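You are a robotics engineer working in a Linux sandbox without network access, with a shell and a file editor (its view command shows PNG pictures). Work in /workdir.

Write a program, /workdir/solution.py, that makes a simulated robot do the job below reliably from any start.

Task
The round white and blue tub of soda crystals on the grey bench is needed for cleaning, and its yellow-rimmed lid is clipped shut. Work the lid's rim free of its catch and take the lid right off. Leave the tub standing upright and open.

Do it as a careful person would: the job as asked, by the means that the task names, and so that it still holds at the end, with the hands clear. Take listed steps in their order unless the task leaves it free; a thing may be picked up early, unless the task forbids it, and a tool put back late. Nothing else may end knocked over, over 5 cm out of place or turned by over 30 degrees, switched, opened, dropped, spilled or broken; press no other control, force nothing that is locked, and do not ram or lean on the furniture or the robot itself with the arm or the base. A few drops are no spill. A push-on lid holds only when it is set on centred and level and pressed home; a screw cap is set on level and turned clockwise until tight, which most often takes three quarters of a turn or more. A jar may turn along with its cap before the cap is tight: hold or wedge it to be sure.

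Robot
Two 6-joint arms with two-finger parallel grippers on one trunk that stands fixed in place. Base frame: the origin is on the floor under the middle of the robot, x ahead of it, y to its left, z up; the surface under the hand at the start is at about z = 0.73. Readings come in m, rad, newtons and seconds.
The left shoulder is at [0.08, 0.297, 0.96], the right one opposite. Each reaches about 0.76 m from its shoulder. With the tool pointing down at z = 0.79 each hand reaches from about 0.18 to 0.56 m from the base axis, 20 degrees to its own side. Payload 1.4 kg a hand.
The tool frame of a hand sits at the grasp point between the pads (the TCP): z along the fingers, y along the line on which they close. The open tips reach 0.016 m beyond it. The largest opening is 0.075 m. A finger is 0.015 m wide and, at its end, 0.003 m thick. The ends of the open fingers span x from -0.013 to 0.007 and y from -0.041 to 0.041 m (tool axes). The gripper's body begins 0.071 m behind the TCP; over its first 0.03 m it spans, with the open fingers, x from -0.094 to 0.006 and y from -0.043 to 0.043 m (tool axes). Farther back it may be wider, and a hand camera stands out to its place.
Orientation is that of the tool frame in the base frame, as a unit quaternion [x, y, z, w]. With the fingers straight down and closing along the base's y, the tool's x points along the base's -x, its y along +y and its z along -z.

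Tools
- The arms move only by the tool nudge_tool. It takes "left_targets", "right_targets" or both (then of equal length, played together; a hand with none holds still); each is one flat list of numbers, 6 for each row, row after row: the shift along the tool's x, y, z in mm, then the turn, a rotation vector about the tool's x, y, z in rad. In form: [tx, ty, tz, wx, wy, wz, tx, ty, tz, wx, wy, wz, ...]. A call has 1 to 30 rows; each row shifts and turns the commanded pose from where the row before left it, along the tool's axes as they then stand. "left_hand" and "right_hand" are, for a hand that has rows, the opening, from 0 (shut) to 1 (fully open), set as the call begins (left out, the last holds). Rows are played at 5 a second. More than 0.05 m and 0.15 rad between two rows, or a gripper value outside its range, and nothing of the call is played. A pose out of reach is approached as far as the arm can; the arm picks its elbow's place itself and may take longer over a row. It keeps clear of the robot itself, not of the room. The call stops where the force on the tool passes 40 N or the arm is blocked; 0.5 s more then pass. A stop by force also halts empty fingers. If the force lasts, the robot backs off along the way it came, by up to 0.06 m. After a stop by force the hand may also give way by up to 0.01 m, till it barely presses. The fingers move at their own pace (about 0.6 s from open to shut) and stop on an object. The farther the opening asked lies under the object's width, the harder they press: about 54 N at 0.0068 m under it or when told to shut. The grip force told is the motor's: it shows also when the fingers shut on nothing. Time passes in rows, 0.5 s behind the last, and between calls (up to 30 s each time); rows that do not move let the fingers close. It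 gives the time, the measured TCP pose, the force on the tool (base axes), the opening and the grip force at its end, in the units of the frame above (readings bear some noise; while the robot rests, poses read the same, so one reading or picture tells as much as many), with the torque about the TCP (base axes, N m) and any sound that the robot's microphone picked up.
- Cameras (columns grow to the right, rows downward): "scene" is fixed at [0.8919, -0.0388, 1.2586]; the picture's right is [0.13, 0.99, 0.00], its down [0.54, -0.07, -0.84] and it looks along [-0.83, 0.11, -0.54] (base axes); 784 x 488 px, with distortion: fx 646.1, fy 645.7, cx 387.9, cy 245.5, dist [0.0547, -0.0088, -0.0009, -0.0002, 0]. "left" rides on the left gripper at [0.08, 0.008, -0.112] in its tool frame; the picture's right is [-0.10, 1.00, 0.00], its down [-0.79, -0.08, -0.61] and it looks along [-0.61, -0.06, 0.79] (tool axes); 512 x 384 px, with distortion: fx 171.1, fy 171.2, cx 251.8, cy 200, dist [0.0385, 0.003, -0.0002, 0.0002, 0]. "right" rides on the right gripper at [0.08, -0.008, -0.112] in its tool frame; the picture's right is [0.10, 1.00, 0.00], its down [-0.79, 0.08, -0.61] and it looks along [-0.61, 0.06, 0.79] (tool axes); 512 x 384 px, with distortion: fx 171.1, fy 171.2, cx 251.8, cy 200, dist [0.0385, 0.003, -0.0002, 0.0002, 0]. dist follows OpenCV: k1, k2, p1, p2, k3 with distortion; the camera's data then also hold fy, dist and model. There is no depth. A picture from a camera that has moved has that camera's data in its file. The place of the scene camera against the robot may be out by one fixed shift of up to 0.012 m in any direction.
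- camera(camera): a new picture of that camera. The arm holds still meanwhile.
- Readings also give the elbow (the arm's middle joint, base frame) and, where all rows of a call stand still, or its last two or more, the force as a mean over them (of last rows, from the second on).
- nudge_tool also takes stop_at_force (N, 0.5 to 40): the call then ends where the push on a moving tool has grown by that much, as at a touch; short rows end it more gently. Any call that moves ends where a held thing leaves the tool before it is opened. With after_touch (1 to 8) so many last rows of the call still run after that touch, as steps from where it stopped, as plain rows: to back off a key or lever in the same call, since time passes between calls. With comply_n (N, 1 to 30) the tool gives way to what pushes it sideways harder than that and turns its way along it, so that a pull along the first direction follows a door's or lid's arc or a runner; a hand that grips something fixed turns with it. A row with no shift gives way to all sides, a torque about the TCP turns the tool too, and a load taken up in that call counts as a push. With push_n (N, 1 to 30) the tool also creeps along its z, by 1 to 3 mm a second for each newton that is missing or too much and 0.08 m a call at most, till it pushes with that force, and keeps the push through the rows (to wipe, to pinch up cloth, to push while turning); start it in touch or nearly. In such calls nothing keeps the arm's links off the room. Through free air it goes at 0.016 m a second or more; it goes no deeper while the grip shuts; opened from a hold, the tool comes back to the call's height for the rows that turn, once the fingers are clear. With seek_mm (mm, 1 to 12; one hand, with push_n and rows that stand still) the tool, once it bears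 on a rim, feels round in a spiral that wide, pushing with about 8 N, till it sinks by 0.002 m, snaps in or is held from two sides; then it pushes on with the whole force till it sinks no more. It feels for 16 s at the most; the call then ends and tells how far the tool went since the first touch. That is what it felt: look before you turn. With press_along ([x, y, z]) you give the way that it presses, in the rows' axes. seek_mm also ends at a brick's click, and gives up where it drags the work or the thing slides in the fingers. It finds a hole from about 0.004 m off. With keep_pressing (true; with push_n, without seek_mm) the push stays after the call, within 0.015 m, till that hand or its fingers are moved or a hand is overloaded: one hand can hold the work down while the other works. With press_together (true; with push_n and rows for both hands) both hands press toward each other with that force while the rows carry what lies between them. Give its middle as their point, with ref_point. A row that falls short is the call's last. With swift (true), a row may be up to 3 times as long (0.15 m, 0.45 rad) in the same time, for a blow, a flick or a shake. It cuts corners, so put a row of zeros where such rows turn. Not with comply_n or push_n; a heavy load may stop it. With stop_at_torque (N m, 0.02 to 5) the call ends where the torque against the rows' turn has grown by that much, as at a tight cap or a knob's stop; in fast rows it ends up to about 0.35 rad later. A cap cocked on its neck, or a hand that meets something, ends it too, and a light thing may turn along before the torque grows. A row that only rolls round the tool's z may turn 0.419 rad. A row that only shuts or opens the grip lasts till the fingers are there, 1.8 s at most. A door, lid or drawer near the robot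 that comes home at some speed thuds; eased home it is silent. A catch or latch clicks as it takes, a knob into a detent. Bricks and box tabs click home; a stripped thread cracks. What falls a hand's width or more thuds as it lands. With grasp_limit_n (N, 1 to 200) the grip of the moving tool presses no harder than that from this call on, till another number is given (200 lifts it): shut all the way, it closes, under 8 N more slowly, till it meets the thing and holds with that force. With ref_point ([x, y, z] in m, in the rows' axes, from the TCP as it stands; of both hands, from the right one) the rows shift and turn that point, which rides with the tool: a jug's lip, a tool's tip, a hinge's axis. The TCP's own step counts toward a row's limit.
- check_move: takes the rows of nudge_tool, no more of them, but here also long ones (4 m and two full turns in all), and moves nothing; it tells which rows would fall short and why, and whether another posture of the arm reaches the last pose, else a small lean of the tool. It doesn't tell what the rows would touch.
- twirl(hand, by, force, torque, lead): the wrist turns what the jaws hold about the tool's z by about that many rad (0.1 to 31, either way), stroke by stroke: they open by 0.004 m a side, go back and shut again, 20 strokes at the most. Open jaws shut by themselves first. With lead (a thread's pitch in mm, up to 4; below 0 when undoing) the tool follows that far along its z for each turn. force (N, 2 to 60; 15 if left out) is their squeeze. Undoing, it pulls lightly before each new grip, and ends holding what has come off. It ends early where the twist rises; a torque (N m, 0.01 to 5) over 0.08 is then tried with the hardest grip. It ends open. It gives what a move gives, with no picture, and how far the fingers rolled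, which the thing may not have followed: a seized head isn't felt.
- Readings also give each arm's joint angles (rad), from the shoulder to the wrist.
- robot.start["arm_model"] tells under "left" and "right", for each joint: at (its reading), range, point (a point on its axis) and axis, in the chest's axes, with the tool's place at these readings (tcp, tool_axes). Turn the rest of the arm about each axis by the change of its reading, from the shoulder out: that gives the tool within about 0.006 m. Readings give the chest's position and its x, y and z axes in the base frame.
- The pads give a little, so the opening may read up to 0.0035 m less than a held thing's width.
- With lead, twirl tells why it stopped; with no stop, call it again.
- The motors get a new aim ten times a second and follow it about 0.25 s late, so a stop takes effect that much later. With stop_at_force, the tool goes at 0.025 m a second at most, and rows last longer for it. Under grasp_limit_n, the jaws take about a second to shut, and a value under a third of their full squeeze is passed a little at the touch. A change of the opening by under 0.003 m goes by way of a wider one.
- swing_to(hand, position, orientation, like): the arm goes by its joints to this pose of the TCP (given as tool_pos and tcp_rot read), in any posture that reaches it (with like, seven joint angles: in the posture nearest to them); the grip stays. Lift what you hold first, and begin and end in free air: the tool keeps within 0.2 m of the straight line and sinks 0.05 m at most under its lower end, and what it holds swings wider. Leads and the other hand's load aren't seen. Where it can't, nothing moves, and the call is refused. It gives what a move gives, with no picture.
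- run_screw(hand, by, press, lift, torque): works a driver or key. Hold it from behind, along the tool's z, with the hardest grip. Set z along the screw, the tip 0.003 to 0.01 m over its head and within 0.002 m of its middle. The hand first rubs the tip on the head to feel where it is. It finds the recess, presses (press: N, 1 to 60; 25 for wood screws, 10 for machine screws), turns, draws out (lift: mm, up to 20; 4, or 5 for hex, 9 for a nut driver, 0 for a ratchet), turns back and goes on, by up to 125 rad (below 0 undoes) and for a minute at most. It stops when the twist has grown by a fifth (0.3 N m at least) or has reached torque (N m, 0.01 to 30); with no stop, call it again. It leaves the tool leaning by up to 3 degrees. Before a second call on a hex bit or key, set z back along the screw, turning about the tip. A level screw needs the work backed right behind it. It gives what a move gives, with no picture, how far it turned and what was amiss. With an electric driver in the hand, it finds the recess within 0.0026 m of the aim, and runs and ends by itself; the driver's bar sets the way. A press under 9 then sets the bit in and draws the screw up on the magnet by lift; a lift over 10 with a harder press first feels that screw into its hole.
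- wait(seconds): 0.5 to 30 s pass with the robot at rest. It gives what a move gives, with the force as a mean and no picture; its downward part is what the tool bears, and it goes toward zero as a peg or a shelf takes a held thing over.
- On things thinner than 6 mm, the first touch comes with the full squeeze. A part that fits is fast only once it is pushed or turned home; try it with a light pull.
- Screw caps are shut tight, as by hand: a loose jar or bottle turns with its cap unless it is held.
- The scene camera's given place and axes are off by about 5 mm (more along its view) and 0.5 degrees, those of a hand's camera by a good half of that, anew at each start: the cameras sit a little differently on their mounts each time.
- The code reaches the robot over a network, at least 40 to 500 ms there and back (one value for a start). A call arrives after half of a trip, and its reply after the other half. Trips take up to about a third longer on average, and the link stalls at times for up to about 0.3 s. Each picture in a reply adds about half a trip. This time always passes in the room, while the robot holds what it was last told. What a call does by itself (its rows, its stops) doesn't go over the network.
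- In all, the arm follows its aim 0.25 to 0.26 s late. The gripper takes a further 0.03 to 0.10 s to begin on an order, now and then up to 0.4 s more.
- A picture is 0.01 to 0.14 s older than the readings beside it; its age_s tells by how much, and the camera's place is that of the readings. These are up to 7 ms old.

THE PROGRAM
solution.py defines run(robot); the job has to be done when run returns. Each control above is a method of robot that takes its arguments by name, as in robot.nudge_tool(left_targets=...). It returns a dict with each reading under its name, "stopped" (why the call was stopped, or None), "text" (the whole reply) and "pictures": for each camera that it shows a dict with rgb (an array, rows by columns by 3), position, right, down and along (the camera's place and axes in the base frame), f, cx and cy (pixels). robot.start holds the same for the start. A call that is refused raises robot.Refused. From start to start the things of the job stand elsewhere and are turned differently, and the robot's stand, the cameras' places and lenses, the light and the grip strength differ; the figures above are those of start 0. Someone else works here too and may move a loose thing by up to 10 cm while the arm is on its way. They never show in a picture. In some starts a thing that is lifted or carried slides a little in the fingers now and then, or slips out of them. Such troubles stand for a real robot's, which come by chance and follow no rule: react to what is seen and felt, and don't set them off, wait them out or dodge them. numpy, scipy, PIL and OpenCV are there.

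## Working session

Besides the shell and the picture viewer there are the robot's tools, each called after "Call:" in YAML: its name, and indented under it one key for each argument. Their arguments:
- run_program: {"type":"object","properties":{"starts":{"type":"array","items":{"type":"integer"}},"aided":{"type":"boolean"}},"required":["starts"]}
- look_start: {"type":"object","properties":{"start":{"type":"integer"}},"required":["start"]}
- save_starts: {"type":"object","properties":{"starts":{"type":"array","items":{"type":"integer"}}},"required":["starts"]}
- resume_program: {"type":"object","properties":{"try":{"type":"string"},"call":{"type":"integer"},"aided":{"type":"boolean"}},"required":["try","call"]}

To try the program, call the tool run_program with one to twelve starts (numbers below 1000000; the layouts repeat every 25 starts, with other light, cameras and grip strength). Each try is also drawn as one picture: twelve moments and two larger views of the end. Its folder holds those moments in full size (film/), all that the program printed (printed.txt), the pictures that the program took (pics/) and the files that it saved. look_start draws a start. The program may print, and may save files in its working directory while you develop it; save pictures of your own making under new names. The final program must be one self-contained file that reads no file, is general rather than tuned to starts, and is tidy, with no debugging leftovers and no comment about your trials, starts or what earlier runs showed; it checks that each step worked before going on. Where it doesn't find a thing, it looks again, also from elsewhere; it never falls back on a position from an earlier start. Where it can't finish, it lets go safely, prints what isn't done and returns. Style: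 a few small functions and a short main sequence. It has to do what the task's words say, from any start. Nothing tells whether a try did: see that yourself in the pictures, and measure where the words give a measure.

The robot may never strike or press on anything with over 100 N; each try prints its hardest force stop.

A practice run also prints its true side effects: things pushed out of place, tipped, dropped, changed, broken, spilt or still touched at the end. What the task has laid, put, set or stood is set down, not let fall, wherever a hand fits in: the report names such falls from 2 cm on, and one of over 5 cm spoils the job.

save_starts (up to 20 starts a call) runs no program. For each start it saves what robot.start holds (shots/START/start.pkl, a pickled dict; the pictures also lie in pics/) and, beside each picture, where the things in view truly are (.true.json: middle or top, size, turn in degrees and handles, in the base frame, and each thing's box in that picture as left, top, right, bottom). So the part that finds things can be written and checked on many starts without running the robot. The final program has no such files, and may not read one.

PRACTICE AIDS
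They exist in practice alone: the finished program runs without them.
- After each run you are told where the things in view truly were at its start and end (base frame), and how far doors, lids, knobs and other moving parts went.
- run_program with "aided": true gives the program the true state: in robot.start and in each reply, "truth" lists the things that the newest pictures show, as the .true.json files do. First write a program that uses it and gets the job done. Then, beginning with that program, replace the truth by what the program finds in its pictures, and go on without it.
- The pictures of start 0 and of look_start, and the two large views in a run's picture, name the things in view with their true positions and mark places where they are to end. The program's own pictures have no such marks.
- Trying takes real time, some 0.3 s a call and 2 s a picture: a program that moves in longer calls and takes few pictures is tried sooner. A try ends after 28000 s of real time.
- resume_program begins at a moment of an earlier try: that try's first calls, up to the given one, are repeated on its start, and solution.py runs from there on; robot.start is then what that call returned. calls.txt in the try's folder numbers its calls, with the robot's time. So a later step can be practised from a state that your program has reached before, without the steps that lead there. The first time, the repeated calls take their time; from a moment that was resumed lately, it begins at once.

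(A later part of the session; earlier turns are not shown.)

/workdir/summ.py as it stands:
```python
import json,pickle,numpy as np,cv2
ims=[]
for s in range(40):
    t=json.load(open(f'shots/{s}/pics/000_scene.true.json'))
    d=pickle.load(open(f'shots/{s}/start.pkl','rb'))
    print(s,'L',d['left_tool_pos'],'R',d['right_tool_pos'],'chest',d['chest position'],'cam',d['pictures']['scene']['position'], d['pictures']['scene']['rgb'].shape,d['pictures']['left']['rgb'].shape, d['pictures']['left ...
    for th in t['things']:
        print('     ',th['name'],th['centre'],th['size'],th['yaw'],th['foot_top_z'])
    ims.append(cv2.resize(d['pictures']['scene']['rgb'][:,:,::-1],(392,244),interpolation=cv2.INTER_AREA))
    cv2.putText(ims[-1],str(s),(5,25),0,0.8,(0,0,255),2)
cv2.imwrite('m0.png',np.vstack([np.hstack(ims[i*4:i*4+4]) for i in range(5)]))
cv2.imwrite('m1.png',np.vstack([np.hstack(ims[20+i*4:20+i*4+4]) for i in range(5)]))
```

```bash
cd /workdir; sed -i "s/print('     ',th\['name'\].*/print('     ',*[v for k,v in th.items() if k not in ('box','handles','tilt')])/" summ.py; python3 summ.py | head -200
```

```text
0 L [0.3843, 0.2469, 0.9486] R [0.2665, -0.0629, 1.0006] chest [-0.0, -0.0002, 0.9599] cam [ 0.8919 -0.0388  1.2586] (488, 784, 3) (384, 512, 3) 171.1
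      soda crystals tub [0.454, 0.066, 0.784] [0.11, 0.11, 0.107] -94.0 [0.73, 0.837]
      lid [0.454, 0.066, 0.836] [0.118, 0.118, 0.01] -94.0 [0.831, 0.841]
      chip brush [0.557, 0.15, 0.738] [0.22, 0.051, 0.017] -86.0 [0.73, 0.747]
      milled heart [0.578, -0.056, 0.743] [0.052, 0.02, 0.068] -86.0 [0.732, 0.755]
      milled heart [0.578, -0.122, 0.743] [0.052, 0.02, 0.068] -93.0 [0.732, 0.755]
      parts tray [0.577, -0.12, 0.739] [0.2, 0.11, 0.018] -89.0 [0.73, 0.748]
1 L [0.3567, 0.1687, 0.9492] R [0.3108, -0.1191, 0.949] chest [-0.0, -0.0001, 0.9602] cam [ 0.1939 -0.4476  1.3407] (488, 784, 3) (384, 512, 3) 171.1
      soda crystals tub [0.615, 0.047, 0.784] [0.11, 0.11, 0.107] -45.0 [0.73, 0.837]
      lid [0.615, 0.047, 0.836] [0.118, 0.118, 0.01] -45.0 [0.831, 0.841]
      light switch [0.335, -0.412, 0.782] turns [0.12, -0.12, -0.98] [0.336, -0.414, 0.768] 60.0 [0.0, 60.0]
      aluminium blank [0.509, -0.371, 0.771] [0.052, 0.02, 0.072] -135.0 [0.735, 0.807]
      aluminium blank [0.569, -0.311, 0.771] [0.052, 0.02, 0.072] -135.0 [0.735, 0.807]
      vice switch [0.285, -0.462, 0.782] turns [0.12, -0.12, -0.98] [0.287, -0.464, 0.768] 0.0 [0.0, 60.0]
      main switch [0.385, -0.467, 0.795] turns [0.12, -0.12, -0.98] [0.386, -0.468, 0.781] 90.0 [0.0, 90.0]
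      blank rack [0.556, -0.359, 0.741] [0.182, 0.112, 0.022] -135.0 [0.73, 0.752]
      aluminium blank [0.604, -0.346, 0.771] [0.052, 0.02, 0.072] -135.0 [0.735, 0.807]
2 L [0.2587, 0.0881, 1.0012] R [0.3411, -0.1972, 0.9482] chest [-0.0, 0.0, 0.9601] cam [1.0488 0.0092 1.3124] (488, 784, 3) (384, 512, 3) 171.1
      soda crystals tub [0.667, -0.081, 0.784] [0.11, 0.11, 0.107] 65.0 [0.73, 0.837]
      light switch [0.335, -0.412, 0.782] turns [0.12, -0.12, -0.98] [0.336, -0.414, 0.768] 60.0 [0.0, 60.0]
      main switch [0.385, -0.467, 0.795] turns [0.12, -0.12, -0.98] [0.386, -0.468, 0.781] 90.0 [0.0, 90.0]
      vice switch [0.285, -0.462, 0.782] turns [0.12, -0.12, -0.98] [0.287, -0.464, 0.768] 0.0 [0.0, 60.0]
      aluminium blank [0.557, -0.419, 0.771] [0.052, 0.02, 0.072] -135.0 [0.735, 0.807]
      lid [0.667, -0.081, 0.836] [0.118, 0.118, 0.01] 65.0 [0.831, 0.841]
      aluminium blank [0.617, -0.359, 0.771] [0.052, 0.02, 0.072] -135.0 [0.735, 0.807]
      program switch [0.232, -0.515, 0.782] turns [0.12, -0.12, -0.98] [0.234, -0.517, 0.768] 0.0 [0.0, 60.0]
      blank rack [0.605, -0.407, 0.741] [0.182, 0.112, 0.022] -135.0 [0.73, 0.752]
      aluminium blank [0.652, -0.394, 0.771] [0.052, 0.02, 0.072] -135.0 [0.735, 0.807]
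      table button [0.182, -0.567, 0.775] slides [0.12, -0.12, -0.98] -0.0 [0.0, 0.004]
3 L [0.2715, 0.0352, 0.9769] R [0.3206, -0.2289, 1.0183] chest [0.0001, 0.0001, 0.9598] cam [ 0.1435 -0.5191  1.365 ] (488, 784, 3) (384, 512, 3) 171.1
      soda crystals tub [0.578, -0.129, 0.784] [0.11, 0.11, 0.107] 122.0 [0.73, 0.837]
      light switch [0.335, -0.412, 0.782] turns [0.12, -0.12, -0.98] [0.336, -0.414, 0.768] 60.0 [0.0, 60.0]
      lid [0.578, -0.129, 0.836] [0.118, 0.118, 0.01] 122.0 [0.831, 0.841]
      main switch [0.385, -0.467, 0.795] turns [0.12, -0.12, -0.98] [0.386, -0.468, 0.781] 90.0 [0.0, 90.0]
      vice switch [0.285, -0.462, 0.782] turns [0.12, -0.12, -0.98] [0.287, -0.464, 0.768] 0.0 [0.0, 60.0]
      aluminium blank [0.514, -0.377, 0.771] [0.052, 0.02, 0.072] -135.0 [0.735, 0.807]
      aluminium blank [0.575, -0.316, 0.771] [0.052, 0.02, 0.072] -135.0 [0.735, 0.807]
      program switch [0.232, -0.515, 0.782] turns [0.12, -0.12, -0.98] [0.234, -0.517, 0.768] 0.0 [0.0, 60.0]
      blank rack [0.562, -0.364, 0.741] [0.182, 0.112, 0.022] -135.0 [0.73, 0.752]
      aluminium blank [0.61, -0.352, 0.771] [0.052, 0.02, 0.072] -135.0 [0.735, 0.807]
4 L [0.2949, 0.1564, 0.9863] R [0.3064, -0.2993, 0.9855] chest [0.0, -0.0001, 0.96] cam [0.6424 0.3852 1.513 ] (488, 784, 3) (384, 512, 3) 171.1
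      soda crystals tub [0.611, 0.055, 0.784] [0.11, 0.11, 0.107] 127.0 [0.73, 0.837]
      aluminium blank [0.452, -0.314, 0.771] [0.052, 0.02, 0.072] -135.0 [0.735, 0.807]
      light switch [0.405, -0.483, 0.782] turns [0.12, -0.12, -0.98] [0.407, -0.485, 0.768] 60.0 [0.0, 60.0]
      aluminium blank [0.512, -0.254, 0.771] [0.052, 0.02, 0.072] -135.0 [0.735, 0.807]
      blank rack [0.5, -0.302, 0.741] [0.182, 0.112, 0.022] -135.0 [0.73, 0.752]
      vice switch [0.356, -0.533, 0.782] turns [0.12, -0.12, -0.98] [0.358, -0.534, 0.768] 0.0 [0.0, 60.0]
      aluminium blank [0.548, -0.29, 0.771] [0.052, 0.02, 0.072] -135.0 [0.735, 0.807]
      main switch [0.455, -0.537, 0.795] turns [0.12, -0.12, -0.98] [0.457, -0.539, 0.781] 90.0 [0.0, 90.0]
      program switch [0.303, -0.586, 0.782] turns [0.12, -0.12, -0.98] [0.305, -0.587, 0.768] 0.0 [0.0, 60.0]
      lid [0.611, 0.055, 0.836] [0.118, 0.118, 0.01] 127.0 [0.831, 0.841]
      table button [0.253, -0.637, 0.775] slides [0.12, -0.12, -0.98] -0.0 [0.0, 0.004]
5 L [0.3213, 0.0904, 0.9483] R [0.3004, -0.1431, 1.0] chest [-0.0, -0.0003, 0.9598] cam [ 0.9672 -0.0715  1.2924] (488, 784, 3) (384, 512, 3) 171.1
      soda crystals tub [0.576, -0.045, 0.784] [0.11, 0.11, 0.107] -54.0 [0.73, 0.837]
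      lid [0.576, -0.045, 0.836] [0.118, 0.118, 0.01] -54.0 [0.831, 0.841]
      light switch [0.405, -0.412, 0.782] turns [0.12, -0.12, -0.98] [0.407, -0.414, 0.768] 60.0 [0.0, 60.0]
      aluminium blank [0.537, -0.328, 0.771] [0.052, 0.02, 0.072] -135.0 [0.735, 0.807]
      vice switch [0.356, -0.462, 0.782] turns [0.12, -0.12, -0.98] [0.358, -0.464, 0.768] 0.0 [0.0, 60.0]
      aluminium blank [0.597, -0.268, 0.771] [0.052, 0.02, 0.072] -135.0 [0.735, 0.807]
      main switch [0.455, -0.467, 0.795] turns [0.12, -0.12, -0.98] [0.457, -0.468, 0.781] 90.0 [0.0, 90.0]
      blank rack [0.585, -0.316, 0.741] [0.182, 0.112, 0.022] -135.0 [0.73, 0.752]
      program switch [0.303, -0.515, 0.782] turns [0.12, -0.12, -0.98] [0.305, -0.517, 0.768] 0.0 [0.0, 60.0]
      aluminium blank [0.633, -0.304, 0.771] [0.052, 0.02, 0.072] -135.0 [0.735, 0.807]
6 L [0.259, 0.0897, 0.9972] R [0.3595, -0.1636, 0.9486] chest [0.0001, -0.0002, 0.96] cam [ 0.8832 -0.3968  1.2632] (488, 784, 3) (384, 512, 3) 171.1
      soda crystals tub [0.643, 0.011, 0.784] [0.11, 0.11, 0.107] 39.0 [0.73, 0.837]
      light switch [0.441, -0.448, 0.782] turns [0.12, -0.12, -0.98] [0.442, -0.45, 0.768] 60.0 [0.0, 60.0]
      aluminium blank [0.575, -0.366, 0.771] [0.052, 0.02, 0.072] -135.0 [0.735, 0.807]
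      lid [0.643, 0.011, 0.836] [0.118, 0.118, 0.01] 39.0 [0.831, 0.841]
      aluminium blank [0.635, -0.306, 0.771] [0.052, 0.02, 0.072] -135.0 [0.735, 0.807]
      vice switch [0.391, -0.497, 0.782] turns [0.12, -0.12, -0.98] [0.393, -0.499, 0.768] 0.0 [0.0, 60.0]
      blank rack [0.622, -0.354, 0.741] [0.182, 0.112, 0.022] -135.0 [0.73, 0.752]
      main switch [0.491, -0.502, 0.795] turns [0.12, -0.12, -0.98] [0.493, -0.504, 0.781] 90.0 [0.0, 90.0]
      aluminium blank [0.67, -0.341, 0.771] [0.052, 0.02, 0.072] -135.0 [0.735, 0.807]
      program switch [0.338, -0.55, 0.782] turns [0.12, -0.12, -0.98] [0.34, -0.552, 0.768] 0.0 [0.0, 60.0]
7 L [0.3243, 0.0805, 0.9491] R [0.3975, -0.2989, 0.9488] chest [-0.0, -0.0001, 0.96] cam [ 0.5484 -0.6328  1.2522] (488, 784, 3) (384, 512, 3) 171.1
      soda crystals tub [0.552, -0.095, 0.784] [0.11, 0.11, 0.107] -51.0 [0.73, 0.837]
      light switch [0.37, -0.448, 0.782] turns [0.12, -0.12, -0.98] [0.372, -0.45, 0.768] 60.0 [0.0, 60.0]
      aluminium blank [0.525, -0.387, 0.771] [0.052, 0.02, 0.072] -135.0 [0.735, 0.807]
      main switch [0.42, -0.502, 0.795] turns [0.12, -0.12, -0.98] [0.422, -0.504, 0.781] 90.0 [0.0, 90.0]
      aluminium blank [0.585, -0.327, 0.771] [0.052, 0.02, 0.072] -135.0 [0.735, 0.807]
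      vice switch [0.32, -0.497, 0.782] turns [0.12, -0.12, -0.98] [0.322, -0.499, 0.768] 0.0 [0.0, 60.0]
      lid [0.552, -0.095, 0.836] [0.118, 0.118, 0.01] -51.0 [0.831, 0.841]
      blank rack [0.573, -0.375, 0.741] [0.182, 0.112, 0.022] -135.0 [0.73, 0.752]
      aluminium blank [0.62, -0.362, 0.771] [0.052, 0.02, 0.072] -135.0 [0.735, 0.807]
      program switch [0.267, -0.55, 0.782] turns [0.12, -0.12, -0.98] [0.269, -0.552, 0.768] 0.0 [0.0, 60.0]
      milled heart [0.742, -0.207, 0.743] [0.052, 0.02, 0.068] -138.0 [0.732, 0.755]
      parts tray [0.742, -0.205, 0.739] [0.2, 0.11, 0.018] -134.0 [0.73, 0.748]
8 L [0.3065, 0.127, 0.9487] R [0.3045, -0.1374, 0.9952] chest [-0.0001, -0.0, 0.96] cam [ 1.022  -0.0351  1.3011] (488, 784, 3) (384, 512, 3) 171.1
      soda crystals tub [0.642, 0.013, 0.784] [0.11, 0.11, 0.107] 137.0 [0.73, 0.837]
      aluminium blank [0.557, -0.235, 0.771] [0.052, 0.02, 0.072] -135.0 [0.735, 0.807]
      light switch [0.405, -0.412, 0.782] turns [0.12, -0.12, -0.98] [0.407, -0.414, 0.768] 60.0 [0.0, 60.0]
      lid [0.642, 0.013, 0.836] [0.118, 0.118, 0.01] 137.0 [0.831, 0.841]
      aluminium blank [0.617, -0.175, 0.771] [0.052, 0.02, 0.072] -135.0 [0.735, 0.807]
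      vice switch [0.356, -0.462, 0.782] turns [0.12, -0.12, -0.98] [0.358, -0.464, 0.768] 0.0 [0.0, 60.0]
      blank rack [0.605, -0.223, 0.741] [0.182, 0.112, 0.022] -135.0 [0.73, 0.752]
      main switch [0.455, -0.467, 0.795] turns [0.12, -0.12, -0.98] [0.457, -0.468, 0.781] 90.0 [0.0, 90.0]
      aluminium blank [0.652, -0.21, 0.771] [0.052, 0.02, 0.072] -135.0 [0.735, 0.807]
      program switch [0.303, -0.515, 0.782] turns [0.12, -0.12, -0.98] [0.305, -0.517, 0.768] 0.0 [0.0, 60.0]
9 L [0.3138, 0.1171, 0.9834] R [0.3074, -0.1323, 0.998] chest [0.0001, 0.0, 0.96] cam [0.8477 0.2415 1.3833] (488, 784, 3) (384, 512, 3) 171.1
      soda crystals tub [0.588, 0.024, 0.784] [0.11, 0.11, 0.107] -69.0 [0.73, 0.837]
      lid [0.588, 0.024, 0.836] [0.118, 0.118, 0.01] -69.0 [0.831, 0.841]
      light switch [0.405, -0.412, 0.782] turns [0.12, -0.12, -0.98] [0.407, -0.414, 0.768] 60.0 [0.0, 60.0]
      vice switch [0.356, -0.462, 0.782] turns [0.12, -0.12, -0.98] [0.358, -0.464, 0.768] 0.0 [0.0, 60.0]
      main switch [0.455, -0.467, 0.795] turns [0.12, -0.12, -0.98] [0.457, -0.468, 0.781] 90.0 [0.0, 90.0]
      aluminium blank [0.576, -0.367, 0.771] [0.052, 0.02, 0.072] -135.0 [0.735, 0.807]
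      aluminium blank [0.636, -0.307, 0.771] [0.052, 0.02, 0.072] -135.0 [0.735, 0.807]
      program switch [0.303, -0.515, 0.782] turns [0.12, -0.12, -0.98] [0.305, -0.517, 0.768] 0.0 [0.0, 60.0]
10 L [0.3864, 0.2707, 0.9486] R [0.3277, -0.0666, 0.9502] chest [-0.0001, 0.0001, 0.9599] cam [0.7267 0.4261 1.4871] (488, 784, 3) (384, 512, 3) 171.1
      soda crystals tub [0.624, 0.184, 0.784] [0.11, 0.11, 0.107] -62.0 [0.73, 0.837]
      lid [0.624, 0.184, 0.836] [0.118, 0.118, 0.01] -62.0 [0.831, 0.841]
      aluminium blank [0.541, -0.251, 0.771] [0.052, 0.02, 0.072] -135.0 [0.735, 0.807]
      aluminium blank [0.601, -0.191, 0.771] [0.052, 0.02, 0.072] -135.0 [0.735, 0.807]
      blank rack [0.588, -0.239, 0.741] [0.182, 0.112, 0.022] -135.0 [0.73, 0.752]
      aluminium blank [0.636, -0.227, 0.771] [0.052, 0.02, 0.072] -135.0 [0.735, 0.807]
      light switch [0.405, -0.412, 0.782] turns [0.12, -0.12, -0.98] [0.407, -0.414, 0.768] 60.0 [0.0, 60.0]
      vice switch [0.356, -0.462, 0.782] turns [0.12, -0.12, -0.98] [0.358, -0.464, 0.768] 0.0 [0.0, 60.0]
      main switch [0.455, -0.467, 0.795] turns [0.12, -0.12, -0.98] [0.457, -0.468, 0.781] 90.0 [0.0, 90.0]
11 L [0.298, 0.1524, 0.9928] R [0.3061, -0.3004, 0.9935] chest [0.0001, 0.0002, 0.9601] cam [ 0.9276 -0.0756  1.3738] (488, 784, 3) (384, 512, 3) 171.1
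      soda crystals tub [0.556, -0.004, 0.784] [0.11, 0.11, 0.107] -76.0 [0.73, 0.837]
      aluminium blank [0.451, -0.314, 0.771] [0.052, 0.02, 0.072] -135.0 [0.735, 0.807]
      light switch [0.405, -0.483, 0.782] turns [0.12, -0.12, -0.98] [0.407, -0.485, 0.768] 60.0 [0.0, 60.0]
      aluminium blank [0.512, -0.253, 0.771] [0.052, 0.02, 0.072] -135.0 [0.735, 0.807]
      vice switch [0.356, -0.533, 0.782] turns [0.12, -0.12, -0.98] [0.358, -0.534, 0.768] 0.0 [0.0, 60.0]
      blank rack [0.499, -0.301, 0.741] [0.182, 0.112, 0.022] -135.0 [0.73, 0.752]
      aluminium blank [0.547, -0.289, 0.771] [0.052, 0.02, 0.072] -135.0 [0.735, 0.807]
      lid [0.556, -0.004, 0.836] [0.118, 0.118, 0.01] -76.0 [0.831, 0.841]
      main switch [0.455, -0.537, 0.795] turns [0.12, -0.12, -0.98] [0.457, -0.539, 0.781] 90.0 [0.0, 90.0]
      program switch [0.303, -0.586, 0.782] turns [0.12, -0.12, -0.98] [0.305, -0.587, 0.768] 0.0 [0.0, 60.0]
      table button [0.253, -0.637, 0.775] slides [0.12, -0.12, -0.98] -0.0 [0.0, 0.004]
      reset button [0.221, -0.669, 0.775] slides [0.12, -0.12, -0.98] -0.0 [0.0, 0.004]
12 L [0.34, 0.2024, 0.9483] R [0.324, -0.072, 0.9487] chest [-0.0001, -0.0001, 0.96] cam [ 0.9353 -0.1291  1.4278] (488, 784, 3) (384, 512, 3) 171.1
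      soda crystals tub [0.702, 0.1, 0.784] [0.11, 0.11, 0.107] -65.0 [0.73, 0.837]
      aluminium blank [0.529, -0.333, 0.771] [0.052, 0.02, 0.072] -135.0 [0.735, 0.807]
      aluminium blank [0.589, -0.273, 0.771] [0.052, 0.02, 0.072] -135.0 [0.735, 0.807]
      lid [0.702, 0.1, 0.836] [0.118, 0.118, 0.01] -65.0 [0.831, 0.841]
      light switch [0.476, -0.412, 0.782] turns [0.12, -0.12, -0.98] [0.478, -0.414, 0.768] 60.0 [0.0, 60.0]
      blank rack [0.577, -0.321, 0.741] [0.182, 0.112, 0.022] -135.0 [0.73, 0.752]
      aluminium blank [0.625, -0.309, 0.771] [0.052, 0.02, 0.072] -135.0 [0.735, 0.807]
      vice switch [0.427, -0.462, 0.782] turns [0.12, -0.12, -0.98] [0.428, -0.464, 0.768] 0.0 [0.0, 60.0]
13 L [0.2923, 0.1599, 0.9802] R [0.3225, -0.0898, 0.9496] chest [0.0001, 0.0, 0.96] cam [0.9875 0.135  1.3714] (488, 784, 3) (384, 512, 3) 171.1
      soda crystals tub [0.643, 0.126, 0.784] [0.11, 0.11, 0.107] 69.0 [0.73, 0.837]
      light switch [0.405, -0.412, 0.782] turns [0.12, -0.12, -0.98] [0.407, -0.414, 0.768] 60.0 [0.0, 60.0]
      aluminium blank [0.551, -0.343, 0.771] [0.052, 0.02, 0.072] -135.0 [0.735, 0.807]
      lid [0.643, 0.126, 0.836] [0.118, 0.118, 0.01] 69.0 [0.831, 0.841]
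      aluminium blank [0.611, -0.282, 0.771] [0.052, 0.02, 0.072] -135.0 [0.735, 0.807]
      vice switch [0.356, -0.462, 0.782] turns [0.12, -0.12, -0.98] [0.358, -0.464, 0.768] 0.0 [0.0, 60.0]
      blank rack [0.599, -0.33, 0.741] [0.182, 0.112, 0.022] -135.0 [0.73, 0.752]
      main switch [0.455, -0.467, 0.795] turns [0.12, -0.12, -0.98] [0.457, -0.468, 0.781] 90.0 [0.0, 90.0]
      aluminium blank [0.647, -0.318, 0.771] [0.052, 0.02, 0.072] -135.0 [0.735, 0.807]
14 L [0.3185, 0.1018, 0.9751] R [0.2995, -0.1489, 1.0179] chest [0.0, -0.0, 0.9599] cam [0.8146 0.3177 1.3946] (488, 784, 3) (384, 512, 3) 171.1
      soda crystals tub [0.635, 0.003, 0.784] [0.11, 0.11, 0.107] -124.0 [0.73, 0.837]
      lid [0.635, 0.003, 0.836] [0.118, 0.118, 0.01] -124.0 [0.831, 0.841]
      light switch [0.405, -0.412, 0.782] turns [0.12, -0.12, -0.98] [0.407, -0.414, 0.768] 60.0 [0.0, 60.0]
      aluminium blank [0.538, -0.33, 0.771] [0.052, 0.02, 0.072] -135.0 [0.735, 0.807]
      vice switch [0.356, -0.462, 0.782] turns [0.12, -0.12, -0.98] [0.358, -0.464, 0.768] 0.0 [0.0, 60.0]
      aluminium blank [0.599, -0.27, 0.771] [0.052, 0.02, 0.072] -135.0 [0.735, 0.807]
      main switch [0.455, -0.467, 0.795] turns [0.12, -0.12, -0.98] [0.457, -0.468, 0.781] 90.0 [0.0, 90.0]
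      blank rack [0.586, -0.317, 0.741] [0.182, 0.112, 0.022] -135.0 [0.73, 0.752]
      program switch [0.303, -0.515, 0.782] turns [0.12, -0.12, -0.98] [0.305, -0.517, 0.768] 0.0 [0.0, 60.0]
      aluminium blank [0.634, -0.305, 0.771] [0.052, 0.02, 0.072] -135.0 [0.735, 0.807]
15 L [0.3444, 0.1951, 0.9485] R [0.2679, -0.0555, 0.9887] chest [-0.0, -0.0001, 0.96] cam [0.9036 0.1502 1.3089] (488, 784, 3) (384, 512, 3) 171.1
      soda crystals tub [0.523, 0.088, 0.784] [0.11, 0.11, 0.107] -148.0 [0.73, 0.837]
      lid [0.523, 0.088, 0.836] [0.118, 0.118, 0.01] -148.0 [0.831, 0.841]
      aluminium blank [0.495, -0.297, 0.771] [0.052, 0.02, 0.072] -135.0 [0.735, 0.807]
      aluminium blank [0.555, -0.237, 0.771] [0.052, 0.02, 0.072] -135.0 [0.735, 0.807]
      light switch [0.441, -0.377, 0.782] turns [0.12, -0.12, -0.98] [0.443, -0.379, 0.768] 60.0 [0.0, 60.0]
      blank rack [0.542, -0.285, 0.741] [0.182, 0.112, 0.022] -135.0 [0.73, 0.752]
      vice switch [0.391, -0.426, 0.782] turns [0.12, -0.12, -0.98] [0.393, -0.428, 0.768] 0.0 [0.0, 60.0]
      aluminium blank [0.59, -0.272, 0.771] [0.052, 0.02, 0.072] -135.0 [0.735, 0.807]
16 L [0.3548, 0.1765, 0.9493] R [0.3954, -0.2992, 0.9497] chest [-0.0002, -0.0, 0.96] cam [ 0.9405 -0.1092  1.3729] (488, 784, 3) (384, 512, 3) 171.1
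      soda crystals tub [0.496, 0.03, 0.784] [0.11, 0.11, 0.107] -169.0 [0.73, 0.837]
      aluminium blank [0.495, -0.297, 0.771] [0.052, 0.02, 0.072] -135.0 [0.735, 0.807]
      light switch [0.37, -0.448, 0.782] turns [0.12, -0.12, -0.98] [0.372, -0.45, 0.768] 60.0 [0.0, 60.0]
      lid [0.496, 0.03, 0.836] [0.118, 0.118, 0.01] -169.0 [0.831, 0.841]
      aluminium blank [0.555, -0.237, 0.771] [0.052, 0.02, 0.072] -135.0 [0.735, 0.807]
      blank rack [0.542, -0.285, 0.741] [0.182, 0.112, 0.022] -135.0 [0.73, 0.752]
      main switch [0.42, -0.502, 0.795] turns [0.12, -0.12, -0.98] [0.422, -0.504, 0.781] 90.0 [0.0, 90.0]
      aluminium blank [0.59, -0.273, 0.771] [0.052, 0.02, 0.072] -135.0 [0.735, 0.807]
      vice switch [0.32, -0.497, 0.782] turns [0.12, -0.12, -0.98] [0.322, -0.499, 0.768] 0.0 [0.0, 60.0]
      parts tray [0.712, -0.115, 0.739] [0.2, 0.11, 0.018] -134.0 [0.73, 0.748]
17 L [0.2872, 0.1706, 1.0024] R [0.3058, -0.2997, 1.0023] chest [-0.0001, -0.0001, 0.9601] cam [ 0.0573 -0.3559  1.5031] (488, 784, 3) (384, 512, 3) 171.1
      soda crystals tub [0.569, 0.019, 0.784] [0.11, 0.11, 0.107] 170.0 [0.73, 0.837]
      light switch [0.37, -0.448, 0.782] turns [0.12, -0.12, -0.98] [0.372, -0.45, 0.768] 60.0 [0.0, 60.0]
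      vice switch [0.32, -0.497, 0.782] turns [0.12, -0.12, -0.98] [0.322, -0.499, 0.768] 0.0 [0.0, 60.0]
      main switch [0.42, -0.502, 0.795] turns [0.12, -0.12, -0.98] [0.422, -0.504, 0.781] 90.0 [0.0, 90.0]
      aluminium blank [0.519, -0.381, 0.771] [0.052, 0.02, 0.072] -135.0 [0.735, 0.807]
      program switch [0.267, -0.55, 0.782] turns [0.12, -0.12, -0.98] [0.269, -0.552, 0.768] 0.0 [0.0, 60.0]
      aluminium blank [0.579, -0.321, 0.771] [0.052, 0.02, 0.072] -135.0 [0.735, 0.807]
      lid [0.569, 0.019, 0.836] [0.118, 0.118, 0.01] 170.0 [0.831, 0.841]
      blank rack [0.567, -0.369, 0.741] [0.182, 0.112, 0.022] -135.0 [0.73, 0.752]
      table button [0.217, -0.602, 0.775] slides [0.12, -0.12, -0.98] -0.0 [0.0, 0.004]
      aluminium blank [0.615, -0.357, 0.771] [0.052, 0.02, 0.072] -135.0 [0.735, 0.807]
18 L [0.2515, 0.1019, 1.0112] R [0.3544, -0.1695, 0.9486] chest [-0.0002, 0.0002, 0.96] cam [0.7066 0.2518 1.4689] (488, 784, 3) (384, 512, 3) 171.1
      soda crystals tub [0.581, -0.021, 0.784] [0.11, 0.11, 0.107] 60.0 [0.73, 0.837]
      aluminium blank [0.502, -0.29, 0.771] [0.052, 0.02, 0.072] -135.0 [0.735, 0.807]
      aluminium blank [0.563, -0.229, 0.771] [0.052, 0.02, 0.072] -135.0 [0.735, 0.807]
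      light switch [0.441, -0.377, 0.782] turns [0.12, -0.12, -0.98] [0.442, -0.379, 0.768] 60.0 [0.0, 60.0]
      lid [0.581, -0.021, 0.836] [0.118, 0.118, 0.01] 60.0 [0.831, 0.841]
      blank rack [0.55, -0.277, 0.741] [0.182, 0.112, 0.022] -135.0 [0.73, 0.752]
      vice switch [0.391, -0.427, 0.782] turns [0.12, -0.12, -0.98] [0.393, -0.428, 0.768] 0.0 [0.0, 60.0]Traceback (most recent call last):
  File "/workdir/summ.py", line 6, in <module>
    print(s,'L',d['left_tool_pos'],'R',d['right_tool_pos'],'chest',d['chest position'],'cam',d['pictures']['scene']['position'], d['pictures']['scene']['rgb'].shape,d['pictures']['left']['rgb'].shape, d['pictures']['left']['f'])
    ~~~~~^^^^^^^^^^^^^^^^^^^^^^^^^^^^^^^^^^^^^^^^^^^^^^^^^^^^^^^^^^^^^^^^^^^^^^^^^^^^^^^^^^^^^^^^^^^^^^^^^^^^^^^^^^^^^^^^^^^^^^^^^^^^^^^^^^^^^^^^^^^^^^^^^^^^^^^^^^^^^^^^^^^^^^^^^^^^^^^^^^^^^^^^^^^^^^^^^^^^^^^^^^^^^^^^^^^^^^^^^^^
BrokenPipeError: [Errno 32] Broken pipe
```

View /workdir/m0.png

```text
The path /workdir/m0.png does not exist. Please provide a valid path.
```

```bash
cd /workdir; python3 summ.py > summ.txt; grep "soda" summ.txt | cut -c24- | nl -v0; grep -v "^[0-9]" summ.txt | awk '{print $1,$2}' | grep -v "^lid" | sort | uniq -c
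```

```text
     0	 [0.454, 0.066, 0.784] [0.11, 0.11, 0.107] -94.0 [0.73, 0.837]
     1	 [0.615, 0.047, 0.784] [0.11, 0.11, 0.107] -45.0 [0.73, 0.837]
     2	 [0.667, -0.081, 0.784] [0.11, 0.11, 0.107] 65.0 [0.73, 0.837]
     3	 [0.578, -0.129, 0.784] [0.11, 0.11, 0.107] 122.0 [0.73, 0.837]
     4	 [0.611, 0.055, 0.784] [0.11, 0.11, 0.107] 127.0 [0.73, 0.837]
     5	 [0.576, -0.045, 0.784] [0.11, 0.11, 0.107] -54.0 [0.73, 0.837]
     6	 [0.643, 0.011, 0.784] [0.11, 0.11, 0.107] 39.0 [0.73, 0.837]
     7	 [0.552, -0.095, 0.784] [0.11, 0.11, 0.107] -51.0 [0.73, 0.837]
     8	 [0.642, 0.013, 0.784] [0.11, 0.11, 0.107] 137.0 [0.73, 0.837]
     9	 [0.588, 0.024, 0.784] [0.11, 0.11, 0.107] -69.0 [0.73, 0.837]
    10	 [0.624, 0.184, 0.784] [0.11, 0.11, 0.107] -62.0 [0.73, 0.837]
    11	 [0.556, -0.004, 0.784] [0.11, 0.11, 0.107] -76.0 [0.73, 0.837]
    12	 [0.702, 0.1, 0.784] [0.11, 0.11, 0.107] -65.0 [0.73, 0.837]
    13	 [0.643, 0.126, 0.784] [0.11, 0.11, 0.107] 69.0 [0.73, 0.837]
    14	 [0.635, 0.003, 0.784] [0.11, 0.11, 0.107] -124.0 [0.73, 0.837]
    15	 [0.523, 0.088, 0.784] [0.11, 0.11, 0.107] -148.0 [0.73, 0.837]
    16	 [0.496, 0.03, 0.784] [0.11, 0.11, 0.107] -169.0 [0.73, 0.837]
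    17	 [0.569, 0.019, 0.784] [0.11, 0.11, 0.107] 170.0 [0.73, 0.837]
    18	 [0.581, -0.021, 0.784] [0.11, 0.11, 0.107] 60.0 [0.73, 0.837]
    19	 [0.555, 0.12, 0.784] [0.11, 0.11, 0.107] -126.0 [0.73, 0.837]
    20	 [0.692, 0.061, 0.784] [0.11, 0.11, 0.107] 116.0 [0.73, 0.837]
    21	 [0.611, 0.083, 0.784] [0.11, 0.11, 0.107] -122.0 [0.73, 0.837]
    22	 [0.404, 0.008, 0.784] [0.11, 0.11, 0.107] -58.0 [0.73, 0.837]
    23	 [0.553, 0.067, 0.784] [0.11, 0.11, 0.107] 38.0 [0.73, 0.837]
    24	 [0.658, -0.146, 0.784] [0.11, 0.11, 0.107] -144.0 [0.73, 0.837]
    25	 [0.454, 0.066, 0.784] [0.11, 0.11, 0.107] -94.0 [0.73, 0.837]
    26	 [0.615, 0.047, 0.784] [0.11, 0.11, 0.107] -45.0 [0.73, 0.837]
    27	 [0.667, -0.081, 0.784] [0.11, 0.11, 0.107] 65.0 [0.73, 0.837]
    28	 [0.578, -0.129, 0.784] [0.11, 0.11, 0.107] 122.0 [0.73, 0.837]
    29	 [0.611, 0.055, 0.784] [0.11, 0.11, 0.107] 127.0 [0.73, 0.837]
    30	 [0.576, -0.045, 0.784] [0.11, 0.11, 0.107] -54.0 [0.73, 0.837]
    31	 [0.643, 0.011, 0.784] [0.11, 0.11, 0.107] 39.0 [0.73, 0.837]
    32	 [0.552, -0.095, 0.784] [0.11, 0.11, 0.107] -51.0 [0.73, 0.837]
    33	 [0.642, 0.013, 0.784] [0.11, 0.11, 0.107] 137.0 [0.73, 0.837]
    34	 [0.588, 0.024, 0.784] [0.11, 0.11, 0.107] -69.0 [0.73, 0.837]
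    35	 [0.624, 0.184, 0.784] [0.11, 0.11, 0.107] -62.0 [0.73, 0.837]
    36	 [0.556, -0.004, 0.784] [0.11, 0.11, 0.107] -76.0 [0.73, 0.837]
    37	 [0.702, 0.1, 0.784] [0.11, 0.11, 0.107] -65.0 [0.73, 0.837]
    38	 [0.643, 0.126, 0.784] [0.11, 0.11, 0.107] 69.0 [0.73, 0.837]
    39	 [0.635, 0.003, 0.784] [0.11, 0.11, 0.107] -124.0 [0.73, 0.837]
    110 aluminium blank
     35 blank rack
      3 chip brush
     37 light switch
     32 main switch
     16 milled heart
     10 parts tray
     24 program switch
      3 reset button
     40 soda crystals
      2 stop button
     10 table button
     34 vice switch
```

View /workdir/m0.png

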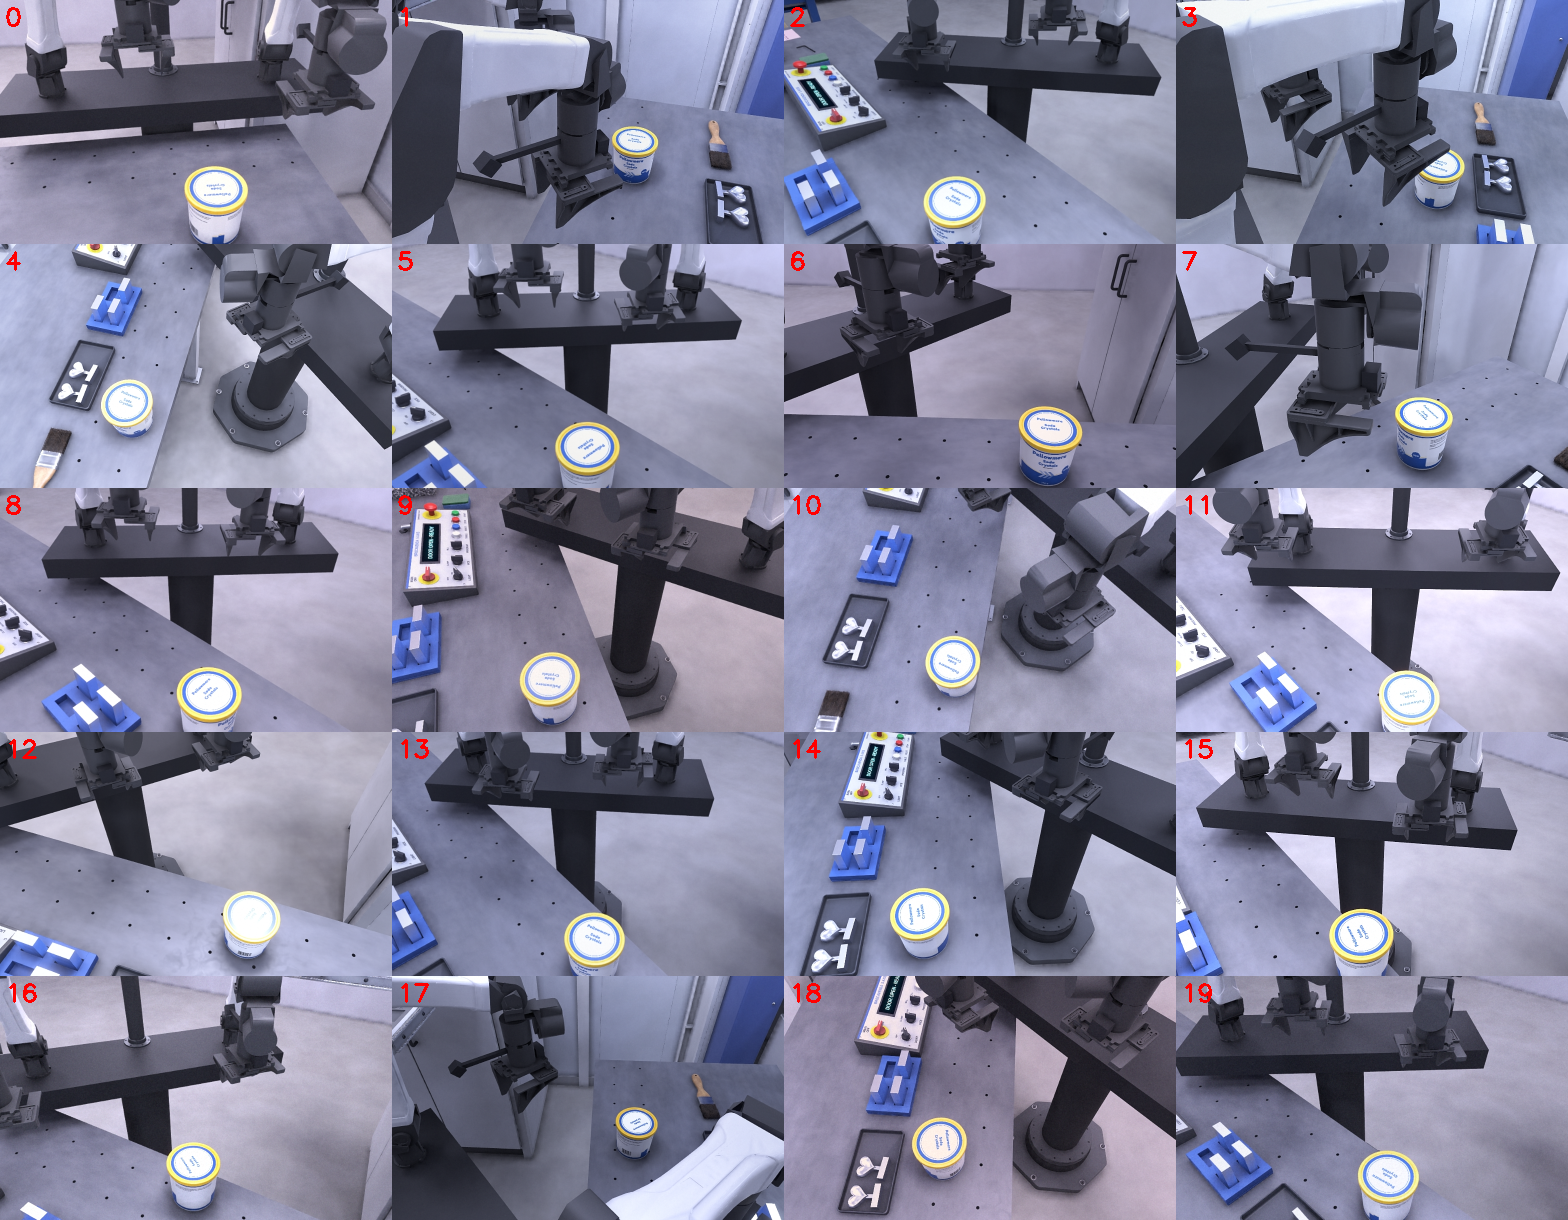

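```bash
cd /workdir; cat > zoom.py <<'E'
import json,pickle,numpy as np,cv2
ims=[]
for s in [0,2,5,6,7,8,9,13,14,15,16,22]:
    t=json.load(open(f'shots/{s}/pics/000_scene.true.json'))
    d=pickle.load(open(f'shots/{s}/start.pkl','rb'))
    b=[th for th in t['things'] if th['name']=='lid'][0]['box']
    im=cv2.copyMakeBorder(d['pictures']['scene']['rgb'][:,:,::-1],100,100,100,100,0)
    cx,cy=(b[0]+b[2])//2+100,(b[1]+b[3])//2+125
    c=cv2.resize(im[cy-90:cy+90,cx-90:cx+90],(450,450),interpolation=cv2.INTER_CUBIC)
    cv2.putText(c,str(s),(5,25),0,0.8,(0,0,255),2)
    ims.append(c)
cv2.imwrite('z0.png',np.vstack([np.hstack(ims[i*4:i*4+4]) for i in range(3)]))
E
python3 zoom.py
```

```text
(no output)
```

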